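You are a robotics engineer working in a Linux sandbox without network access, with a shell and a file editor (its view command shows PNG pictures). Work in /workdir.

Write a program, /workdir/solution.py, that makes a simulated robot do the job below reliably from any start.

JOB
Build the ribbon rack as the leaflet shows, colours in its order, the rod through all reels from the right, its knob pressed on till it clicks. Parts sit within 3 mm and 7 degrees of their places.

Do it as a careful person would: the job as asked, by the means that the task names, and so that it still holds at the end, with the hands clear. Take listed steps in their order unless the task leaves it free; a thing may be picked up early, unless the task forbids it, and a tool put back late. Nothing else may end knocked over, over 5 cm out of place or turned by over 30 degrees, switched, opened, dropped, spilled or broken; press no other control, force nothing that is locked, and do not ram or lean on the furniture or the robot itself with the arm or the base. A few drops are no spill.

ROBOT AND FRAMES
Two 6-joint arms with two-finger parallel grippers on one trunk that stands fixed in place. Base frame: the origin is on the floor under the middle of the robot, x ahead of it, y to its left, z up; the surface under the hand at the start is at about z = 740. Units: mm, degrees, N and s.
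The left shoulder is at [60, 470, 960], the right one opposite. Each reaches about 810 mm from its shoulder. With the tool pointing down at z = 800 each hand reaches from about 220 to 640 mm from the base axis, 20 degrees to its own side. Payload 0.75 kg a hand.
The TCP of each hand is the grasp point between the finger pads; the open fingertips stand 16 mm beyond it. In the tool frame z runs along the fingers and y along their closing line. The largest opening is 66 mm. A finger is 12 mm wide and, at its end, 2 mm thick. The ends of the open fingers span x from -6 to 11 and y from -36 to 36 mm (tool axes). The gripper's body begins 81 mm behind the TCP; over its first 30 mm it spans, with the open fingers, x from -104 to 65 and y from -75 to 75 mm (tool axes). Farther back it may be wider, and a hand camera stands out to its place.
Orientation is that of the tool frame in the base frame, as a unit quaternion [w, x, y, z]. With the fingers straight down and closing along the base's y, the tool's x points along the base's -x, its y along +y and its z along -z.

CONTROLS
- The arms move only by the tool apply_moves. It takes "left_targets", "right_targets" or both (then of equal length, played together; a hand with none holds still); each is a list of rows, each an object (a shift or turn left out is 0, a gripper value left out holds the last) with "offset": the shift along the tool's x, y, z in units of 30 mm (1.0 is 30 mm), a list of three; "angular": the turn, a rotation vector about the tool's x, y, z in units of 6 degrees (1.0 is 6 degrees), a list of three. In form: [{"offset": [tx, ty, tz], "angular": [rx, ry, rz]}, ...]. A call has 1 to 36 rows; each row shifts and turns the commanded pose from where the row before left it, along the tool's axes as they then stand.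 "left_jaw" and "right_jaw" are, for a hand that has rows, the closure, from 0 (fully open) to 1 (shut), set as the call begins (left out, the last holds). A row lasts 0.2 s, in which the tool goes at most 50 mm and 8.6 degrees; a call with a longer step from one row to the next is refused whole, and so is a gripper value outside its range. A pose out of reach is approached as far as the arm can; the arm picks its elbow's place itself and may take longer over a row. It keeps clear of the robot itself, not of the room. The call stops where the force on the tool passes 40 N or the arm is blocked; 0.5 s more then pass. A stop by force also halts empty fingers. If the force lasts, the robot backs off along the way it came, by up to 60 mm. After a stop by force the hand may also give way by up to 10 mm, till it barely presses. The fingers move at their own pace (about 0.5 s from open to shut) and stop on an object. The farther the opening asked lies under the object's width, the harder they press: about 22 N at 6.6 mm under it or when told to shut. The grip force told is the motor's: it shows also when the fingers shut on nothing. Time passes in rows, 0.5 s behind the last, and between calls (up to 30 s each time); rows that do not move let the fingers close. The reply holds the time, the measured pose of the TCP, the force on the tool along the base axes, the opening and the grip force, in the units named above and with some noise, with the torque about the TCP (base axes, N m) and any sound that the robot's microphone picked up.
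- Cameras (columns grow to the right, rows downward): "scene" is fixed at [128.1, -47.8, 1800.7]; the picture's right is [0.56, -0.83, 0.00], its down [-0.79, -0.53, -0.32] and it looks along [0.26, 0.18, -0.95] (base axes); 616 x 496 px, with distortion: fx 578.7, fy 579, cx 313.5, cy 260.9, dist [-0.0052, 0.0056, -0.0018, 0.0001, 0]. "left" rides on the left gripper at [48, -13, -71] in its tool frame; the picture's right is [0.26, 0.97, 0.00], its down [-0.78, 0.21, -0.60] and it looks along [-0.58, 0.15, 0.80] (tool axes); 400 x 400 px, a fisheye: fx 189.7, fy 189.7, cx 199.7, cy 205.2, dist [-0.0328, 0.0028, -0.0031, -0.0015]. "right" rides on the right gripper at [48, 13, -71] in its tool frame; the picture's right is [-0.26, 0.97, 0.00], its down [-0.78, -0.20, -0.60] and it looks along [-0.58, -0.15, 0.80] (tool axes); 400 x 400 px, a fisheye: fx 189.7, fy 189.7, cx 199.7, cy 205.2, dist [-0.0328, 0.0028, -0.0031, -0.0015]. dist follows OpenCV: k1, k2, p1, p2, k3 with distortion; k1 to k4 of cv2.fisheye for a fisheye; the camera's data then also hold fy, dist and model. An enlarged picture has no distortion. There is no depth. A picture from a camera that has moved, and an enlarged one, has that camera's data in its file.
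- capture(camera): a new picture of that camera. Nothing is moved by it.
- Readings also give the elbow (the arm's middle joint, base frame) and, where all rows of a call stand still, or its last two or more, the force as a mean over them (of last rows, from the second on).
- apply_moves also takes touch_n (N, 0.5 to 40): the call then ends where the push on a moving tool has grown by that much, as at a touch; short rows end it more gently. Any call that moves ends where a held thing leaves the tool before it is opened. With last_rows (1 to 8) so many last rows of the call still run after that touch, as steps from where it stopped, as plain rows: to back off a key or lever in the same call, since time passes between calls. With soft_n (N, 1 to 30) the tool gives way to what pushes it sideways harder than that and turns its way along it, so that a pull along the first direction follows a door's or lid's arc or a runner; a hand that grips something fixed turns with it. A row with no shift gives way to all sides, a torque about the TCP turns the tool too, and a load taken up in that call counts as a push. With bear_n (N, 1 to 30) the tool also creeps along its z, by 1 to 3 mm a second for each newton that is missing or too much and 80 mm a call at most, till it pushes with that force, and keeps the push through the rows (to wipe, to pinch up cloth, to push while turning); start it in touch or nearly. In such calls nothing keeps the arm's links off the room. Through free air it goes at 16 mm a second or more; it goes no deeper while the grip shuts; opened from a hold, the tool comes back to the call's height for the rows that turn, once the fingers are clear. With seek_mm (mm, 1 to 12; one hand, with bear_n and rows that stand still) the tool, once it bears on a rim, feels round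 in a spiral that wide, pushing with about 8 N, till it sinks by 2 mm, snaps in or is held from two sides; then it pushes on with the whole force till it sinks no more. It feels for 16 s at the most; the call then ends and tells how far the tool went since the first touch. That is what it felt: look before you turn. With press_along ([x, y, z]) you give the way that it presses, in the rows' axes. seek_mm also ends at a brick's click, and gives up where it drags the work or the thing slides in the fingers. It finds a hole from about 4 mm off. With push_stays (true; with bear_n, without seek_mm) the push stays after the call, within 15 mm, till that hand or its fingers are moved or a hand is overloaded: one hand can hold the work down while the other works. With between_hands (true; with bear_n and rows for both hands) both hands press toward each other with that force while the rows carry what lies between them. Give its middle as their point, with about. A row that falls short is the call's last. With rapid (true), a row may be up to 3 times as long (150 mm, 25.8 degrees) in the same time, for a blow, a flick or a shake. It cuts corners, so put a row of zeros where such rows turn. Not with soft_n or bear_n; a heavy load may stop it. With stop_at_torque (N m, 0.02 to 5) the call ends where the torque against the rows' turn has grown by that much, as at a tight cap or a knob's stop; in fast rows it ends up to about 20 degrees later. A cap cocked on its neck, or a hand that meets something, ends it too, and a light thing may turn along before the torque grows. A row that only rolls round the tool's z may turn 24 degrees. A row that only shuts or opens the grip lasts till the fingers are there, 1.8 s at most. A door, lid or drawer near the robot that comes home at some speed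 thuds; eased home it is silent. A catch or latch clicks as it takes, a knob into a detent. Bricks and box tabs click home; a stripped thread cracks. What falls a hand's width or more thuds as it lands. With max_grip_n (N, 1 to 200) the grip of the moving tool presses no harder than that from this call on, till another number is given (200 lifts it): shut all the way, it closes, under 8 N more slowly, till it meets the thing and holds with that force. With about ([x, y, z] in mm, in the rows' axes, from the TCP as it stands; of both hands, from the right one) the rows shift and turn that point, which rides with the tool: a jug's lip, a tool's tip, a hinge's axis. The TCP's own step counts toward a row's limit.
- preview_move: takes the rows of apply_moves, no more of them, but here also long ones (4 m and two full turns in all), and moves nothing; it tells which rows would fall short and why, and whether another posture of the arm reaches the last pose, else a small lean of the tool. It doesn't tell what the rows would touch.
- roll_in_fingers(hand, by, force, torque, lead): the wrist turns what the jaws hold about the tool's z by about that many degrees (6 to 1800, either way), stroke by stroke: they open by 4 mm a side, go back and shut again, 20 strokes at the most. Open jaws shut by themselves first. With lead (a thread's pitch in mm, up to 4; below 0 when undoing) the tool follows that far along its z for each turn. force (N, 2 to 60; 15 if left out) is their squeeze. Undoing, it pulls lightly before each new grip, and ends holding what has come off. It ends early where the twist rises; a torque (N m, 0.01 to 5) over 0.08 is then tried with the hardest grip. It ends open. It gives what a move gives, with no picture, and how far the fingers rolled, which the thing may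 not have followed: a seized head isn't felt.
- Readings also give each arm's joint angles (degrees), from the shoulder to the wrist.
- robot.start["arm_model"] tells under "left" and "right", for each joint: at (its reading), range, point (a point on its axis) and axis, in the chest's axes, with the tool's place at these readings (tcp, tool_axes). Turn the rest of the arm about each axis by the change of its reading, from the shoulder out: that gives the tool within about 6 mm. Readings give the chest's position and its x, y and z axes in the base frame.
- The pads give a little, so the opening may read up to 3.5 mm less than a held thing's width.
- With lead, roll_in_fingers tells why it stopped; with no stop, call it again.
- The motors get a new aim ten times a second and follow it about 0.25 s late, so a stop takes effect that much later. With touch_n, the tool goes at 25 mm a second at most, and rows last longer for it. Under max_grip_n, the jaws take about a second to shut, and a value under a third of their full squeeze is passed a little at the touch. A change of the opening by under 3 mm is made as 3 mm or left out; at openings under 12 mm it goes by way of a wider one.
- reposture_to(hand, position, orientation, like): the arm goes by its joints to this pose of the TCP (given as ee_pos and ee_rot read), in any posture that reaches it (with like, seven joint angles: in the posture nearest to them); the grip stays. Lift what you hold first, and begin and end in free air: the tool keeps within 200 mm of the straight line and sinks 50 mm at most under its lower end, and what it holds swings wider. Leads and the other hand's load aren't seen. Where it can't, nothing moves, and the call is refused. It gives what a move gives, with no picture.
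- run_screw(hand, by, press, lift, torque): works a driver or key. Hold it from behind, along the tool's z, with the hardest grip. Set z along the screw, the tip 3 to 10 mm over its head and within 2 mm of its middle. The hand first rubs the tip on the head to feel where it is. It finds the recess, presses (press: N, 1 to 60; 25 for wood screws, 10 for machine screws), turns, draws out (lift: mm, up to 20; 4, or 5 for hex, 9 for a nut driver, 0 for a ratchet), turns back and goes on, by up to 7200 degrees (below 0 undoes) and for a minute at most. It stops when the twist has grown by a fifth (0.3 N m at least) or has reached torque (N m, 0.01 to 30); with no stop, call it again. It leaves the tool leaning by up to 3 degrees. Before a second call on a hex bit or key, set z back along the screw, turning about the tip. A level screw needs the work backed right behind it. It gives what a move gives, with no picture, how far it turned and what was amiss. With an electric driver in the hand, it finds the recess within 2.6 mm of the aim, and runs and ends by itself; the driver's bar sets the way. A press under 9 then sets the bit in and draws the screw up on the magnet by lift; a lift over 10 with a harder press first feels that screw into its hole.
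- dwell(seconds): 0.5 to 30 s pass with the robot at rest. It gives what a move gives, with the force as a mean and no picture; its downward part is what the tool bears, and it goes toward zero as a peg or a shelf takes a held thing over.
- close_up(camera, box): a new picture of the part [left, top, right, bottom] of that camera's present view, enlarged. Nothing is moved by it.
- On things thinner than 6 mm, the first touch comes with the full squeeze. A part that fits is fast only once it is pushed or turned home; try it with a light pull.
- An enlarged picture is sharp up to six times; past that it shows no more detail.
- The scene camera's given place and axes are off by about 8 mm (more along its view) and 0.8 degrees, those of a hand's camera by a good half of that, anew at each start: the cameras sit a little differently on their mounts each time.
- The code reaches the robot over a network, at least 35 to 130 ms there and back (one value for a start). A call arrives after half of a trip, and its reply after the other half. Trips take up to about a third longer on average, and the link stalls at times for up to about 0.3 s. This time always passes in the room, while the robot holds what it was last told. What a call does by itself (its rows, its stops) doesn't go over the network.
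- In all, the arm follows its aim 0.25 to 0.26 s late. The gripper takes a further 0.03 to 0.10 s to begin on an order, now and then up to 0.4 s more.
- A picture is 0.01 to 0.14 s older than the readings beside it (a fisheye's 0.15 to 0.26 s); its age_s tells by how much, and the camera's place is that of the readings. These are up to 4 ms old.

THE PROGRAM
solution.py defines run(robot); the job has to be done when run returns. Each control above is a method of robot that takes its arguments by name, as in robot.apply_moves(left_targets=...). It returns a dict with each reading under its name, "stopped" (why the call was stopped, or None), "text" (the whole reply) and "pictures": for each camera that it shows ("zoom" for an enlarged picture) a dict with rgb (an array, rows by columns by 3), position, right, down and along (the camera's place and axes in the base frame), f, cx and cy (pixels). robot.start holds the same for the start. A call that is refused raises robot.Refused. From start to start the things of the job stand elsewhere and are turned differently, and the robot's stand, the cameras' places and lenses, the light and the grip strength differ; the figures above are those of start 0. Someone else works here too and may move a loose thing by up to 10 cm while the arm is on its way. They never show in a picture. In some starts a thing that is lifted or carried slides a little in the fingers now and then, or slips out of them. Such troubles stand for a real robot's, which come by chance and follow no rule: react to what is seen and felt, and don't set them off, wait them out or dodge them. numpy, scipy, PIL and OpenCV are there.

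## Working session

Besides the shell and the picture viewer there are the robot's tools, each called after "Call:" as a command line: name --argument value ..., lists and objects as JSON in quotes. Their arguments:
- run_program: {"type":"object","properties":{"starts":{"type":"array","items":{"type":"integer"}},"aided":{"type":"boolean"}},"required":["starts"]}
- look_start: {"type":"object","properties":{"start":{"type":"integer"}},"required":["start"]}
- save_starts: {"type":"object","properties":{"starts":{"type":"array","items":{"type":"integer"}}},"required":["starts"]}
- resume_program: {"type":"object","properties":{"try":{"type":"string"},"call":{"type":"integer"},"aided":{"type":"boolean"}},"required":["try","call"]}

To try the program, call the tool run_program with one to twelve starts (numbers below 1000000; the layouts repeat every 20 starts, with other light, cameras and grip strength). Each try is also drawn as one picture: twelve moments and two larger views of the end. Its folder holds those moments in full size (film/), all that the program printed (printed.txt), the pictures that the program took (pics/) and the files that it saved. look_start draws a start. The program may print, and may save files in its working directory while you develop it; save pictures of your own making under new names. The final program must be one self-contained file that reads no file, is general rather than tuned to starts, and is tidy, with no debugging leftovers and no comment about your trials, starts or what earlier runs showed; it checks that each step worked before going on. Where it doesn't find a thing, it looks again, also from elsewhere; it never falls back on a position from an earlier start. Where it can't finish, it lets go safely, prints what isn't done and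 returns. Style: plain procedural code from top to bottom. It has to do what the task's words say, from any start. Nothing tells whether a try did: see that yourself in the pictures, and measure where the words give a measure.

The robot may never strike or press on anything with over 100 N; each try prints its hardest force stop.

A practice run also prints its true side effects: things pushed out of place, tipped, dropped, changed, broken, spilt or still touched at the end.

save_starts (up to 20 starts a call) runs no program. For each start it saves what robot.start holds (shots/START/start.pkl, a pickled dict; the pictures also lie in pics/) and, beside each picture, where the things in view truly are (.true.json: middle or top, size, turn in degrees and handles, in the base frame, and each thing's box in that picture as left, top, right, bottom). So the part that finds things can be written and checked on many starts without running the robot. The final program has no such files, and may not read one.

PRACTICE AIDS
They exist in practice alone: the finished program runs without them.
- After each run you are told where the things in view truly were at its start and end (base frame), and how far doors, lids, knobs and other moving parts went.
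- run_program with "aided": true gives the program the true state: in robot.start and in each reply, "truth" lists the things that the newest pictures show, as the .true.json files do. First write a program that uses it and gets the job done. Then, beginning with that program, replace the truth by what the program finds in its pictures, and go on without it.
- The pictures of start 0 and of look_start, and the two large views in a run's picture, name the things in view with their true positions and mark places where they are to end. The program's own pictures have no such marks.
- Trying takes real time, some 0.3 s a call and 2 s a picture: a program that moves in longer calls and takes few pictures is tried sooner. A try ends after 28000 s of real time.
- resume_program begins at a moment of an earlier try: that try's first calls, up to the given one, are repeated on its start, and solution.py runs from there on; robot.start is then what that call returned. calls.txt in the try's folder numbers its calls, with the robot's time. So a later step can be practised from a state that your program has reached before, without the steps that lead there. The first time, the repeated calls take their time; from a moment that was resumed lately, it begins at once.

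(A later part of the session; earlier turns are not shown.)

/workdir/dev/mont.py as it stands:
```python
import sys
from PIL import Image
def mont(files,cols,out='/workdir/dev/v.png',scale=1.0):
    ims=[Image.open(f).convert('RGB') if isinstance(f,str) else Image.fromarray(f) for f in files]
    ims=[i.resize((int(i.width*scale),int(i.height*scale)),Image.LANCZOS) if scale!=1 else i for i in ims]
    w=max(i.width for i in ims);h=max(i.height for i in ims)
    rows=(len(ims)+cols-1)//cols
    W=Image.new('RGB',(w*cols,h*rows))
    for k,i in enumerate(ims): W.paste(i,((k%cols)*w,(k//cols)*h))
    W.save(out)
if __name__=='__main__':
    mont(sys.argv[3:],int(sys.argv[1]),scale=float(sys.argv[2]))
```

View /workdir/dev/v.png

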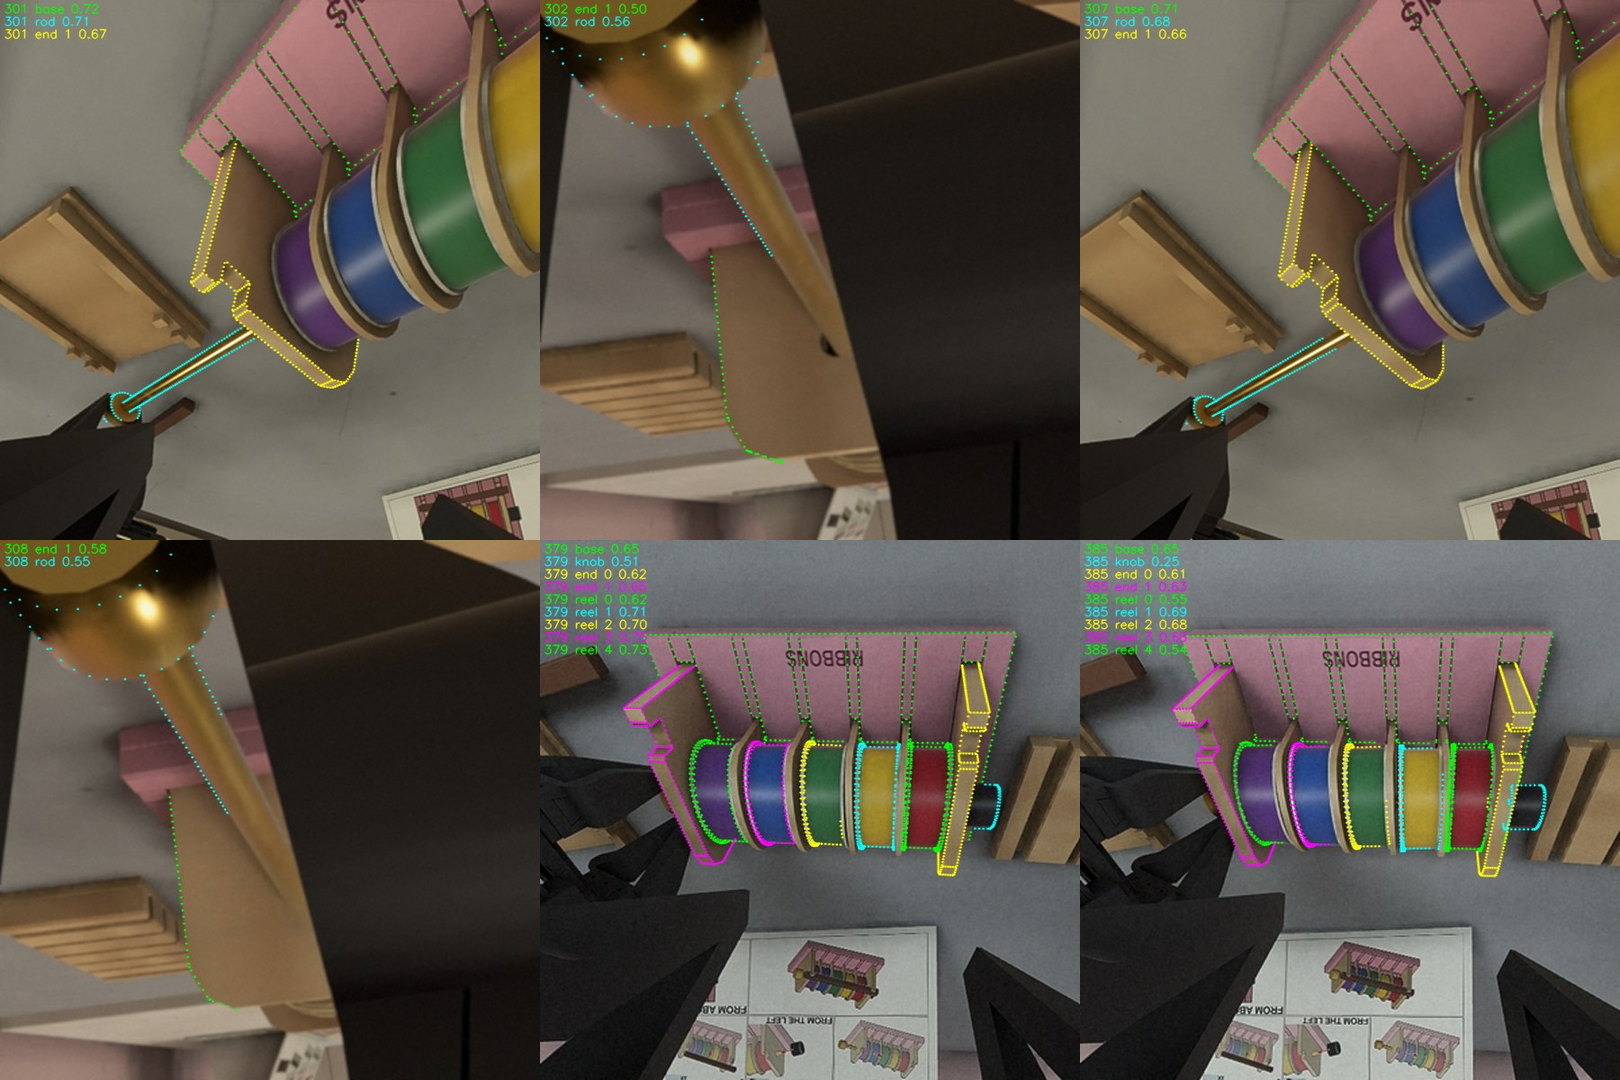

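```bash
cd /workdir/runs/026_start23; ls pics | head -12 | tr '\n' ' '; python3 /workdir/dev/mont.py 3 0.6 $(ls pics/*.png | sed -n '4,7p') ov_0009_s.jpg ov_0047_l.jpg
```

```text
000_left.json 000_left.png 000_right.json 000_right.png 000_scene.json 000_scene.png 006_zoom.json 006_zoom.png 007_zoom.json 007_zoom.png 008_zoom.json 008_zoom.png 
```

View /workdir/dev/v.png

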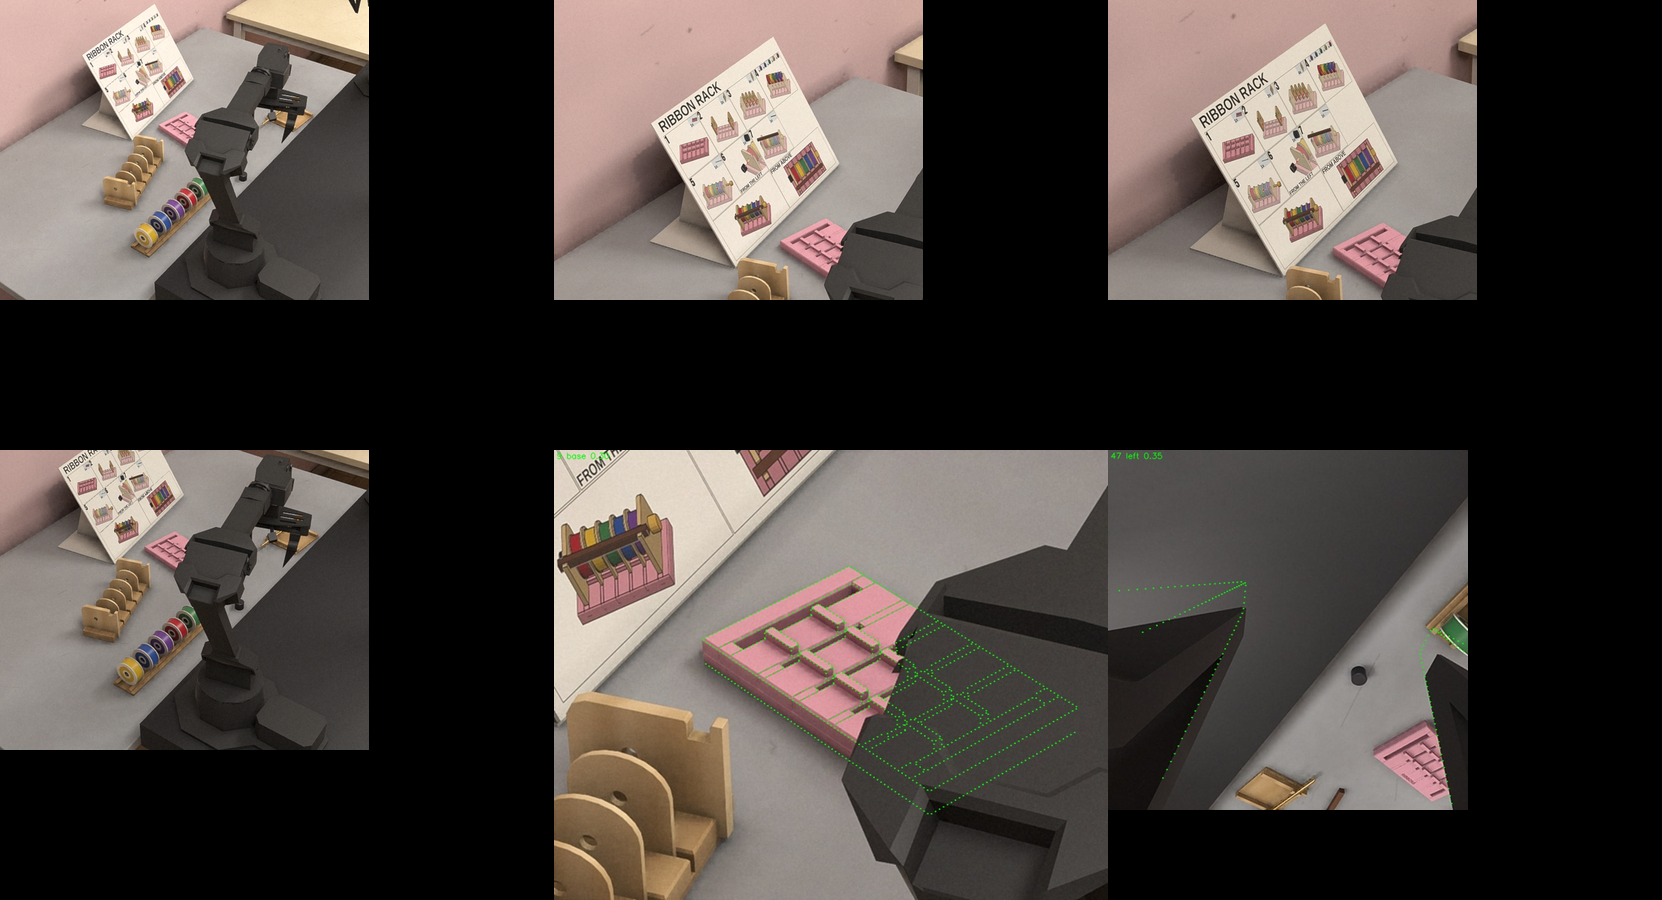

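```bash
cd /workdir/dev; wc -l src/*.py; cat src/geo.py src/shape.py
```

```text
   185 src/belief.py
   185 src/debug.py
   289 src/find.py
   167 src/fit.py
   121 src/geo.py
   200 src/grip.py
    95 src/handle.py
    75 src/main.py
   216 src/move.py
   176 src/parts.py
    86 src/room.py
   106 src/shape.py
   145 src/site.py
   359 src/steps.py
    23 src/truth.py
    75 src/x3.py
    71 src/x4.py
    16 src/x5.py
    23 src/x6.py
    24 src/x7.py
    13 src/x8.py
    12 src/x9.py
    67 src/x_collect.py
    57 src/x_collect2.py
    26 src/x_head.py
  2812 total
import numpy as np
import cv2
from scipy.optimize import linear_sum_assignment
from scipy.spatial import ConvexHull

SIDE = {"left": 1.0, "right": -1.0}
SHOULDER = {hand: np.array([60.0, 470.0 * side, 960.0]) for hand, side in SIDE.items()}
UPPER_ARM = np.array([59.6, 0.0, 300.0])
FOREARM = 300.0
ARM_REACH = np.linalg.norm(UPPER_ARM) + FOREARM
HAND = 199.7
JOINT_RANGE = np.radians([[-175, 175], [-104, 70], [2, 178], [-175, 175], [-105, 126], [-175, 175]])
EX, EY, EZ = np.eye(3)


def unit(v):
    v = np.asarray(v, float)
    return v / np.linalg.norm(v)


def rot(v):
    """Rotation matrix of a rotation vector (radians)."""
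    return cv2.Rodrigues(np.asarray(v, float))[0]


def rotvec(R):
    angle = np.arccos(np.clip((np.trace(R) - 1) / 2, -1, 1))
    if angle > 3.0:
        return cv2.Rodrigues(np.ascontiguousarray(R))[0].ravel()
    v = np.array([R[2, 1] - R[1, 2], R[0, 2] - R[2, 0], R[1, 0] - R[0, 1]]) / 2
    return v if angle < 1e-6 else v * angle / np.sin(angle)


def pose(p=(0, 0, 0), R=None):
    T = np.eye(4)
    T[:3, 3] = p
    if R is not None:
        T[:3, :3] = R
    return T


def turn(axis, degrees):
    return pose(R=rot(np.asarray(axis, float) * np.radians(degrees)))


def shift(x=0.0, y=0.0, z=0.0):
    return pose((x, y, z))


def inv(T):
    return pose(-T[:3, :3].T @ T[:3, 3], T[:3, :3].T)


def apply(T, points):
    return np.asarray(points, float) @ T[:3, :3].T + T[:3, 3]


def small(d):
    """Pose of six numbers: a shift (mm) and a rotation vector (radians)."""
    return pose(d[:3], rot(d[3:]))


def six(T):
    return np.concatenate([T[:3, 3], rotvec(T[:3, :3])])


def yaw_of(T):
    return np.degrees(np.arctan2(T[1, 0], T[0, 0]))


def wrap(degrees):
    return (degrees + 180) % 360 - 180


def from_quat(q):
    w, x, y, z = unit(q)
    return np.array([[1 - 2 * (y * y + z * z), 2 * (x * y - w * z), 2 * (x * z + w * y)],
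                     [2 * (x * y + w * z), 1 - 2 * (x * x + z * z), 2 * (y * z - w * x)],
                     [2 * (x * z - w * y), 2 * (y * z + w * x), 1 - 2 * (x * x + y * y)]])


def to_quat(R):
    v = rotvec(R)
    angle = np.linalg.norm(v)
    return [float(np.cos(angle / 2))] + [float(c) for c in v / max(angle, 1e-9) * np.sin(angle / 2)]


def about_y(a):
    return np.array([[np.cos(a), 0, np.sin(a)], [0, 1, 0], [-np.sin(a), 0, np.cos(a)]])


def about_z(a):
    return np.array([[np.cos(a), -np.sin(a), 0], [np.sin(a), np.cos(a), 0], [0, 0, 1]])


def chain(hand, q):
    """Tool pose at the joint angles q, with a point on each joint's axis and the axes."""
    shoulder = SHOULDER[hand]
    R1 = about_z(q[0]) @ about_y(q[1])
    elbow = shoulder + R1 @ UPPER_ARM
    R2 = R1 @ about_y(q[2])
    wrist = elbow + R2[:, 2] * FOREARM
    R4 = R2 @ about_z(q[3]) @ about_y(q[4])
    R5 = R4 @ about_z(q[5])
    points = np.array([shoulder, shoulder, elbow, wrist, wrist, wrist])
    axes = np.array([EZ, R1[:, 1], R1[:, 1], R2[:, 2], R4[:, 1], R4[:, 2]])
    return pose(wrist + R5[:, 2] * HAND, R5), points, axes


def joints_for(hand, T):
    """Joint angles (elbow up, wrist bent down) for a tool pose, and the reach left over in mm."""
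    w = T[:3, 3] - T[:3, 2] * HAND - SHOULDER[hand]
    upper = np.linalg.norm(UPPER_ARM)
    crook = np.arctan2(UPPER_ARM[0], UPPER_ARM[2])
    d = np.linalg.norm(w)
    bend = np.arccos(np.clip((d * d - upper ** 2 - FOREARM ** 2) / (2 * upper * FOREARM), -1, 1))
    lean = np.arctan2(np.hypot(w[0], w[1]), w[2]) - np.arctan2(FOREARM * np.sin(bend), upper + FOREARM * np.cos(bend))
    q = [np.arctan2(w[1], w[0]), lean - crook, bend + crook]
    W = (about_z(q[0]) @ about_y(q[1] + q[2])).T @ T[:3, :3]
    q += [np.arctan2(W[1, 2], W[0, 2]), np.arccos(np.clip(W[2, 2], -1, 1)), np.arctan2(W[2, 1], -W[2, 0])]
    return np.array(q), ARM_REACH - d


# ---------------------------------------------------------------- shapes of the parts
# A shape holds points along its edges (with their directions), convex solids that hide what is
# behind them, and round sides, whose outline depends on the view.

def new_shape():
    return {"points": np.zeros((0, 3)), "tangents": np.zeros((0, 3)), "grooves": np.zeros(0, bool),
            "solids": [], "corners": np.zeros((0, 3)), "rounds": []}


def add_line(shape, corners, closed=False, step=3.0, groove=False):
    corners = np.asarray(corners, float)
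    if closed:
        corners = np.vstack([corners, corners[:1]])
    for a, b in zip(corners[:-1], corners[1:]):
        n = max(1, int(np.linalg.norm(b - a) / step))
        shape["points"] = np.vstack([shape["points"], a + (b - a) * ((np.arange(n) + 0.5) / n)[:, None]])
        shape["tangents"] = np.vstack([shape["tangents"], np.tile(unit(b - a), (n, 1))])
        shape["grooves"] = np.append(shape["grooves"], [groove] * n)


def ring(x, y, z, radius, n=32):
    a = np.arange(n) * 2 * np.pi / n
    return np.column_stack([np.full(n, x), y + radius * np.cos(a), z + radius * np.sin(a)])


def add_ring(shape, x, y, z, radius, n=32):
    add_line(shape, ring(x, y, z, radius / np.cos(np.pi / n), n), closed=True, step=99)


def add_solid(shape, corners):
    planes = np.unique(ConvexHull(corners).equations.round(5), axis=0)
    centre = np.mean(corners, axis=0)
    shape["corners"] = np.vstack([shape["corners"], corners])
    shape["solids"].append((planes, centre, np.linalg.norm(np.asarray(corners) - centre, axis=1).max()))


def box_corners(xs, ys, zs):
    return np.array([[x, y, z] for x in xs for y in ys for z in zs], float)


def level_frame(xs, ys, z):
    return [[xs[0], ys[0], z], [xs[1], ys[0], z], [xs[1], ys[1], z], [xs[0], ys[1], z]]


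def add_box(shape, xs, ys, zs, foot=False, step=3.0):
    add_solid(shape, box_corners(xs, ys, zs))
    add_line(shape, level_frame(xs, ys, zs[1]), True, step)
    if foot:
        add_line(shape, level_frame(xs, ys, zs[0]), True, step)
    for x in xs:
        for y in ys:
            add_line(shape, [[x, y, zs[0]], [x, y, zs[1]]], step=step)


def add_round(shape, x0, x1, r0, r1=None):
    r1 = r0 if r1 is None else r1
    shape["rounds"].append((x0, x1, r0, r1, np.zeros(3)))
    add_solid(shape, np.vstack([ring(x0, 0, 0, r0, 16), ring(x1, 0, 0, r1, 16)]))


def joined(parts):
    """One shape of several, each given with the place of its origin."""
    shape = new_shape()
    for part, at in parts:
        for key, offset in (("points", at), ("corners", at), ("tangents", 0), ("grooves", False)):
            shape[key] = np.concatenate([shape[key], part[key] + offset])
        shape["rounds"] += [(*sizes, origin + at) for *sizes, origin in part["rounds"]]
        shape["solids"] += [(planes - np.outer(planes[:, :3] @ at, [0, 0, 0, 1]), centre + at, radius)
                            for planes, centre, radius in part["solids"]]
    return shape


def outline(shape, eye):
    """Edge points, directions and groove marks of a shape as seen from eye (in the shape's frame)."""
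    points, tangents, grooves = [shape["points"]], [shape["tangents"]], [shape["grooves"]]
    for x0, x1, r0, r1, origin in shape["rounds"]:
        ex, ey, ez = eye - origin
        cosine = (r0 + (r1 - r0) / (x1 - x0) * (ex - x0)) / max(np.hypot(ey, ez), 1e-6)
        if abs(cosine) < 0.98:
            n = max(min(6, int(abs(x1 - x0)) + 1), int(abs(x1 - x0) / 2.5))
            t = ((np.arange(n) + 0.5) / n)[:, None]
            for a in np.arctan2(ez, ey) + np.array([-1, 1]) * np.arccos(cosine):
                p, q = np.array([[x, r * np.cos(a), r * np.sin(a)] for x, r in ((x0, r0), (x1, r1))])
                points.append(origin + p + (q - p) * t)
                tangents.append(np.tile(unit(q - p), (n, 1)))
                grooves.append(np.zeros(n, bool))
    return np.vstack(points), np.vstack(tangents), np.concatenate(grooves)


def hidden(points, eye, solids, grown=-0.25):
    """Which points are hidden from eye by the solids, each grown by so many mm."""
    rays = points - eye
    lengths = np.linalg.norm(rays, axis=1)
    result = np.zeros(len(points), bool)
    for planes, centre, radius in solids:
        along = rays @ (centre - eye) / lengths
        near = np.flatnonzero((np.sum((centre - eye) ** 2) - along ** 2 < (radius + abs(grown)) ** 2) & ~result)
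        if len(near):
            rate = rays[near] @ planes[:, :3].T
            t = (grown - planes[:, :3] @ eye - planes[:, 3]) / np.where(np.abs(rate) < 1e-9, 1e-9, rate)
            first = np.where(rate <= -1e-9, t, 0).max(axis=1)
            last = np.where(rate > -1e-9, t, 1).min(axis=1)
            result[near] = first < last
    return result
```

```bash
cd /workdir/dev; cat src/parts.py src/fit.py
```

```text
# The rack's frame: origin under the middle of the base, x to the right, y to the back, z up.
# Every part has the same axes as it has in the finished rack.

TABLE = 740.0
WORKTOP = np.array([(x, y, TABLE) for x in range(190, 660, 5) for y in range(-480, 580, 5)])
WORKTOP_CELLS = (94, 212)
BASE_TOP = 18.0
SLOT_FLOOR = 8.0
END_X = (-80.0, 80.0)
DIVIDER_X = (-46.5, -15.5, 15.5, 46.5)
BAY_X = (-62.0, -31.0, 0.0, 31.0, 62.0)
ROD_Y = 10.0
HOLE_Z = 44.5
REEL_Z = 48.8
NOTCH_Y = -32.0
NOTCH_Z = 64.0
ROD_LENGTH = 184.0
REELS = ["reel %d" % k for k in range(5)]
PINCH = np.array([3.2, 0.0, 11.0])
ROD_Z = SLOT_FLOOR + HOLE_Z
SEAT = {"end 0": shift(END_X[0], 0, SLOT_FLOOR), "end 1": shift(END_X[1], 0, SLOT_FLOOR),
        **{"divider %d" % k: shift(x, ROD_Y, SLOT_FLOOR) for k, x in enumerate(DIVIDER_X)},
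        **{name: shift(x, ROD_Y, REEL_Z) for name, x in zip(REELS, BAY_X)},
        "rod": shift(84.5, ROD_Y, ROD_Z), "knob": shift(-95, ROD_Y, ROD_Z),
        "bar": shift(0, NOTCH_Y, SLOT_FLOOR + NOTCH_Z + 6)}


def base_shape():
    shape = new_shape()
    slots = sorted([(x, 4.87, -46.8, 46.8) for x in END_X] + [(x, 2.3, -20.9, 40.9) for x in DIVIDER_X])
    add_solid(shape, box_corners((-99.6, 99.6), (-57.6, 57.6), (0, SLOT_FLOOR)))
    add_line(shape, level_frame((-100, 100), (-58, 58), BASE_TOP - 1), True)
    add_line(shape, level_frame((-99.6, 99.6), (-57.6, 57.6), 0), True)
    walls = [-100] + [x + k * half for x, half, _, _ in slots for k in (-1, 1)] + [100]
    for xs in zip(walls[::2], walls[1::2]):
        add_solid(shape, box_corners(xs, (-58, 58), (0, BASE_TOP - 1)))
    for x, half, front, back in slots:
        add_line(shape, level_frame((x - half, x + half), (front, back), BASE_TOP - 1), True)
        for ys in ((-58, front), (back, 58)):
            add_solid(shape, box_corners((x - half - 1, x + half + 1), ys, (0, BASE_TOP - 1)))
            for side in (x - half - 0.6, x + half + 0.6):
                add_line(shape, [[side, ys[0] + 1, BASE_TOP], [side, ys[1] - 1, BASE_TOP]], groove=True)
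    for x in BAY_X:
        for y in (ROD_Y - 18, ROD_Y + 18):
            add_box(shape, (x - 12.2, x + 12.2), (y - 3, y + 3), (BASE_TOP - 1, 23.5))
    return shape


def plate_shape(half, profile, pieces, hole_y):
    shape = new_shape()
    for x in (-half, half):
        add_line(shape, [(x, y, z) for y, z in profile], True, 2.0)
        add_ring(shape, x, hole_y, HOLE_Z, 4.85, 12)
    for piece in pieces:
        add_solid(shape, [(x, y, z) for x in (-half, half) for y, z in piece])
    for y, z in profile:
        if z == 0 or len(pieces) > 1:
            add_line(shape, [(-half, y, z), (half, y, z)], step=1.3)
    return shape


def end_shape():
    back = [(46, 0), (46, 62), (41, 72), (32, 76), (-23.5, 76), (-25.5, 74)]
    notch = [(-25.5, NOTCH_Z), (-38.5, NOTCH_Z)]
    horn = [(-38.5, 74), (-40.5, 76), (-46, 76), (-46, 0)]
    pieces = [back + [(-25.5, 0)], notch + [(-46, 0), (46, 0)], horn + [(-38.5, 0)]]
    return plate_shape(4.5, back + notch + horn, pieces, ROD_Y)


def divider_shape():
    profile = [(-30, 0), (30, 0)] + [(30 * np.cos(a), 49.4 + 23.7 * np.sin(a)) for a in np.linspace(0, np.pi, 17)]
    return plate_shape(2.0, profile, [profile], 0.0)


def reel_shape():
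    shape = new_shape()
    add_round(shape, -10.3, 10.3, 27.5)
    for k in (-1, 1):
        add_round(shape, 10.3 * k, 12 * k, 29)
        for x, radius, n in ((12, 29, 64), (10.3, 29, 64), (10.2, 27.6, 48), (12, 20.9, 40), (12, 11, 24), (12, 6.35, 12)):
            add_ring(shape, k * x, 0, 0, radius, n)
    return shape


def rod_shape():
    """The origin is where the shaft meets the head; the tip points along -x."""
    shape = new_shape()
    add_round(shape, 6 - ROD_LENGTH, 0, 4)
    add_round(shape, -ROD_LENGTH, 6 - ROD_LENGTH, 1.6, 4)
    add_round(shape, 0.3, 17.6, 12)
    for x, radius, n in ((-ROD_LENGTH, 1.6, 8), (0.3, 11.7, 32), (17.6, 11.7, 32)):
        add_ring(shape, x, 0, 0, radius, n)
    return shape


def knob_shape():
    """The hole opens along +x."""
    shape = new_shape()
    add_round(shape, -8.8, 9.5, 12)
    add_round(shape, -10, -8.8, 10.8, 12)
    for x, radius in ((-10, 10.8), (-8.8, 12), (9.5, 12)):
        add_ring(shape, x, 0, 0, radius, 40)
    add_ring(shape, 9.5, 0, 0, 4.5, 16)
    return shape


def bar_shape():
    shape = new_shape()
    add_box(shape, (-94.8, 94.8), (-5.8, 5.8), (-5.8, 5.8), foot=True, step=2.0)
    return shape


def stand_shape():
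    shape = new_shape()
    add_box(shape, (-120, 120), (-40, 40), (0, 6), foot=True)
    for xs in ((-120, -105), (-95, -62.8), (-57.2, -22.8), (-17.2, 17.2), (22.8, 57.2), (62.8, 95), (105, 120)):
        add_box(shape, xs, (-40, 40), (6, 18.5))
    return shape


def cradle_shape():
    shape = new_shape()
    add_box(shape, (-135, 135), (-30, 30), (0, 5.5), foot=True)
    for ys in ((-23, -15), (15, 23)):
        add_box(shape, (-130, 130), ys, (5.5, 12.8))
    return shape


def rest_shape():
    shape = new_shape()
    add_box(shape, (-60, 60), (-55, 55), (0, 4), foot=True)
    for xs in ((-55, -45), (45, 55)):
        add_box(shape, xs, (-55, 55), (4, 15.7))
    return shape


def on_leaflet(across, up):
    return np.array([across, 0.53 * up, 0.848 * up])


def leaflet_shape():
    shape = new_shape()
    sheet = [on_leaflet(across, up) for across, up in ((-212.5, 0), (212.5, 0), (212.5, 298), (-212.5, 298))]
    add_line(shape, sheet, True, 6.0)
    add_solid(shape, np.vstack([sheet, sheet + 2 * EY]))
    return shape


def finger_shape(width):
    """Both fingers in the tool's frame, at an opening."""
    shape = new_shape()
    for k in (-1, 1):
        near, far, outer, near_root, far_root, outer_root = np.array([
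            [8.45, 0.2, 16.1], [-1.95, 0.2, 16.1], [8.45, 1.1, 16.1],
            [18.75, 6.1, -40], [-21.6, 5.5, -40], [18.75, 28.2, -40]]) * [1, k, 1] + [0, k * width / 2, 0]
        for edge in ((near, far), (near, near_root), (far, far_root), (outer, outer_root)):
            add_line(shape, edge, step=2.0)
        add_solid(shape, [near, far, outer, near_root, far_root, outer_root,
                          far + outer - near, far_root + outer_root - near_root])
        add_solid(shape, box_corners((-30, 26), k * (width / 2 + np.array([6.5, 33])), (-80, -41)))
    return shape


SHAPES = {"base": base_shape(), "end": end_shape(), "divider": divider_shape(), "reel": reel_shape(),
          "rod": rod_shape(), "knob": knob_shape(), "bar": bar_shape(), "stand": stand_shape(),
          "cradle": cradle_shape(), "rest": rest_shape(), "leaflet": leaflet_shape()}


def kind_of(name):
    return name.split()[0]


def shape_of(name):
    return SHAPES[kind_of(name)]


# ---------------------------------------------------------------- fitting shapes to pictures

def camera_pose(picture):
    U, _, V = np.linalg.svd(np.array([picture["right"], picture["down"], picture["along"]]).T)
    return pose(picture["position"], U @ V)


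def project(lens, points):
    """Pixels of points given in the camera's frame."""
    points = np.asarray(points, float)
    if lens.get("model") == "fisheye":
        r = np.hypot(points[..., 0], points[..., 1]) + 1e-9
        t = np.arctan2(r, points[..., 2])
        k = lens["dist"]
        scale = t * (1 + k[0] * t ** 2 + k[1] * t ** 4 + k[2] * t ** 6 + k[3] * t ** 8) / r
    else:
        scale = 1 / np.maximum(points[..., 2], 1e-3)
    return points[..., :2] * (scale * lens["f"])[..., None] + [lens["cx"], lens["cy"]]


def prepare(picture):
    """A picture with the slopes of its brightness and of its two colour differences."""
    view = {k: picture[k] for k in ("rgb", "f", "cx", "cy", "model", "dist") if k in picture}
    rgb = picture["rgb"].astype(np.float32)
    logs = np.log(cv2.GaussianBlur(rgb, (0, 0), 0.8) + 0.25 * np.median(rgb) + 4)
    red, green, blue = cv2.split(logs)
    layers = cv2.merge([(red + green + blue) / 3, 1.3 * (red - green), 0.9 * ((red + green) / 2 - blue)])
    view["dx"] = cv2.Sobel(layers, cv2.CV_32F, 1, 0, scale=1 / 8)
    view["dy"] = cv2.Sobel(layers, cv2.CV_32F, 0, 1, scale=1 / 8)
    view["light"], view["layers"] = layers[..., 0].copy(), layers
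    view["grain"] = max(float(np.median(np.linalg.norm(view["dx"], axis=2))), 0.002)
    return view


def sample(image, pixels):
    pixels = pixels.astype(np.float32)
    return cv2.remap(image, pixels[..., 0], pixels[..., 1], cv2.INTER_LINEAR, borderMode=cv2.BORDER_REPLICATE)


def in_picture(view, pixels, margin=3):
    height, width = view["rgb"].shape[:2]
    return np.all((pixels > margin) & (pixels < np.array([width, height]) - 1 - margin), axis=-1)


def visible_edges(view, shape, T, others):
    """The edge points of a shape at T (camera frame) that show, given other (shape, pose, margin)s."""
    eye = inv(T)[:3, 3]
    points, tangents, grooves = outline(shape, eye)
    seen = apply(T, points)
    keep = (seen[:, 2] > 15) & in_picture(view, project(view, seen))
    keep[keep] = ~hidden(points[keep], eye, shape["solids"])
    for other, place, margin in others:
        back = inv(place)
        keep[keep] = ~hidden(apply(back, seen[keep]), back[:3, 3], other["solids"], margin)
    return points[keep], tangents[keep], grooves[keep]


def linearise(view, T, points, tangents):
    """Pixels of edge points, the edges' normals there, and the pixels' change with the shape's six numbers."""
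    seen = apply(T, points)
    pixels = project(view, seen)
    by_axis = np.stack([project(view, seen + 0.01 * T[:3, k]) - pixels for k in range(3)], axis=2) * 100
    along = np.einsum("nij,nj->ni", by_axis, tangents)
    normals = along[:, ::-1] * [1, -1] / (np.linalg.norm(along, axis=1, keepdims=True) + 1e-9)
    return pixels, normals, np.concatenate([by_axis, np.cross(points[:, None, :], by_axis)], axis=2)


def edge_candidates(view, pixels, normals, grooves, reach):
    """Offsets along each normal of the four strongest edges (or dark lines) nearby, and their strengths."""
    steps = np.arange(-reach - 1, reach + 1.01, 0.5)
    across = normals[:, ::-1] * [1, -1]
    at = pixels[:, None, :] + steps[None, :, None] * normals[:, None, :]
    lanes = [at + k * across[:, None, :] for k in (-1.5, 0, 1.5)]
    dx, dy = (sum(sample(view[name], lane) for lane in lanes) / 3 for name in ("dx", "dy"))
    response = np.linalg.norm(dx * normals[:, None, :1] + dy * normals[:, None, 1:], axis=2)
    response -= np.linalg.norm(dx * across[:, None, :1] + dy * across[:, None, 1:], axis=2)
    if grooves.any():
        line, side = at[grooves], 2.0 * normals[grooves][:, None, :]
        left, middle, right = (sample(view["light"], line + k * side) for k in (-1, 0, 1))
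        response[grooves] = ((left + right) / 2 - middle - 0.25 * np.abs(left - right)) / 2
    before, here, after = response[:, :-2], response[:, 1:-1], response[:, 2:]
    peaks = np.where((here > before) & (here >= after), here, 0)
    offsets = steps[1:-1] + 0.25 * (before - after) / np.minimum(before - 2 * here + after, -1e-9)
    best = np.argsort(-peaks, axis=1)[:, :4]
    excess = np.maximum(np.take_along_axis(peaks, best, 1) - 1.2 * view["grain"], 0)
    return np.clip(np.take_along_axis(offsets, best, 1), -reach - 2, reach + 2), excess / (excess + 0.02)


def edge_maps(view, blur, masks=(1,) * 8):
    """For eight directions, how near each pixel is to an edge with that normal."""
    maps = []
    for a, mask in zip(np.arange(8) * np.pi / 8, masks):
        c, s = np.float32(np.cos(a)), np.float32(np.sin(a))
        response = np.linalg.norm(view["dx"] * c + view["dy"] * s, axis=2)
        response -= np.linalg.norm(view["dy"] * c - view["dx"] * s, axis=2) + 1.5 * view["grain"]
        response = np.maximum(response, 0) * mask
        response = cv2.dilate(response / (response + np.float32(0.025)), np.ones((blur, blur), np.uint8))
        maps.append(cv2.GaussianBlur(response, (0, 0), blur / 2))
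    return np.array(maps)


def direction_bins(normals):
    return np.round(np.arctan2(normals[:, 1], normals[:, 0]) * 8 / np.pi).astype(int) % 8


def search_pose(view, pixels, normals, change, spread):
    """The few changes of pose within the spread (a covariance) that lay most edge points on edges."""
    rng = np.random.default_rng(0)
    root, some = np.linalg.cholesky(spread), rng.permutation(len(pixels))[:250]
    pixels, bins, change = pixels[some], direction_bins(normals[some]), change[some] @ root
    power, ways = np.linalg.eigh(np.einsum("nij,nik->jk", change, change) / len(change))
    sizes = np.sqrt(np.maximum(power, 1e-9))
    if sizes.max() < 1.5:
        return [np.zeros(6)]
    tries = 1.25 * rng.standard_normal((3000, 6)) * np.minimum(1, sizes / 4) @ ways.T
    for blur in (7, 5, 3, 3):
        if blur not in view:
            view[blur] = edge_maps(view, blur)
        maps, at = view[blur], np.rint(pixels[:, :, None] + change @ tries.T).astype(int)
        score = maps[bins[:, None], np.clip(at[:, 1], 0, maps.shape[1] - 1), np.clip(at[:, 0], 0, maps.shape[2] - 1)]
        ranked, kept = tries[np.argsort(0.002 * np.sum(tries ** 2, axis=1) - score.mean(axis=0))[:400]], []
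        while len(ranked) and len(kept) < 12:
            kept.append(ranked[0])
            ranked = ranked[np.linalg.norm((ranked - ranked[0]) @ ways * sizes, axis=1) > 1.5 * blur]
        jitter = rng.standard_normal((len(kept), 120, 6)) * np.minimum(0.6, 0.45 * blur / sizes) @ ways.T
        tries = np.vstack([kept, (np.array(kept)[:, None, :] + jitter).reshape(-1, 6)])
    return [root @ k for k in kept[:3]]


def refine_pose(view, shape, T0, spread, others, change):
    """Pulls a shape onto the edges in a picture. The pose is T0 @ small(change), in the camera's frame."""
    stiffness = np.linalg.inv(spread)
    for reach, widths in ((6, (3.0, 2.2, 1.6, 1.2)), (3, (1.2, 0.9, 0.7, 0.6, 0.6))):
        T = T0 @ small(change)
        points, tangents, grooves = visible_edges(view, shape, T, others)
        if len(points) < 12:
            return None
        pixels, normals, by_pose = linearise(view, T, points, tangents)
        offsets, strengths = edge_candidates(view, pixels, normals, grooves, reach)
        rows, step = np.einsum("ni,nij->nj", normals, by_pose), np.zeros(6)
        for width in widths:
            misses = offsets - (rows @ step)[:, None]
            shares = strengths * np.exp(-0.5 * (misses / width) ** 2)
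            total = shares.sum(axis=1)
            weights = total / (total + 0.15) / max(1, len(rows) / 150)
            targets = (shares * offsets).sum(axis=1) / (total + 1e-12)
            info = rows.T @ (rows * weights[:, None])
            step = np.linalg.solve(info + stiffness, rows.T @ (weights * targets) - stiffness @ change)
        change = six(small(change) @ small(step))
    support = (strengths * np.exp(-0.5 * (offsets - (rows @ step)[:, None]) ** 2)).max(axis=1)
    return {"pose": T0 @ small(change), "change": change, "info": info, "count": len(rows),
            "match": float(support.mean()), "odd": float(change @ stiffness @ change)}


def fit_shape(view, shape, T0, spread, others=(), aside=np.inf):
    """Best pose of a shape near T0 (camera frame) in a picture, or None.
    It is sought no farther than about aside (mm) across the line of sight."""
    points, tangents, _ = visible_edges(view, shape, T0, others)
    if len(points) < 12:
        return None
    ray, narrow = unit(inv(T0)[:3, 3]), np.linalg.inv(spread)
    narrow[:3, :3] += (np.eye(3) - np.outer(ray, ray)) / aside ** 2
    starts = search_pose(view, *linearise(view, T0, points, tangents), np.linalg.inv(narrow))
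    fits = [refine_pose(view, shape, T0, spread, others, start) for start in starts]
    return max((f for f in fits if f), key=lambda f: f["match"] - 0.002 * f["odd"], default=None)
```

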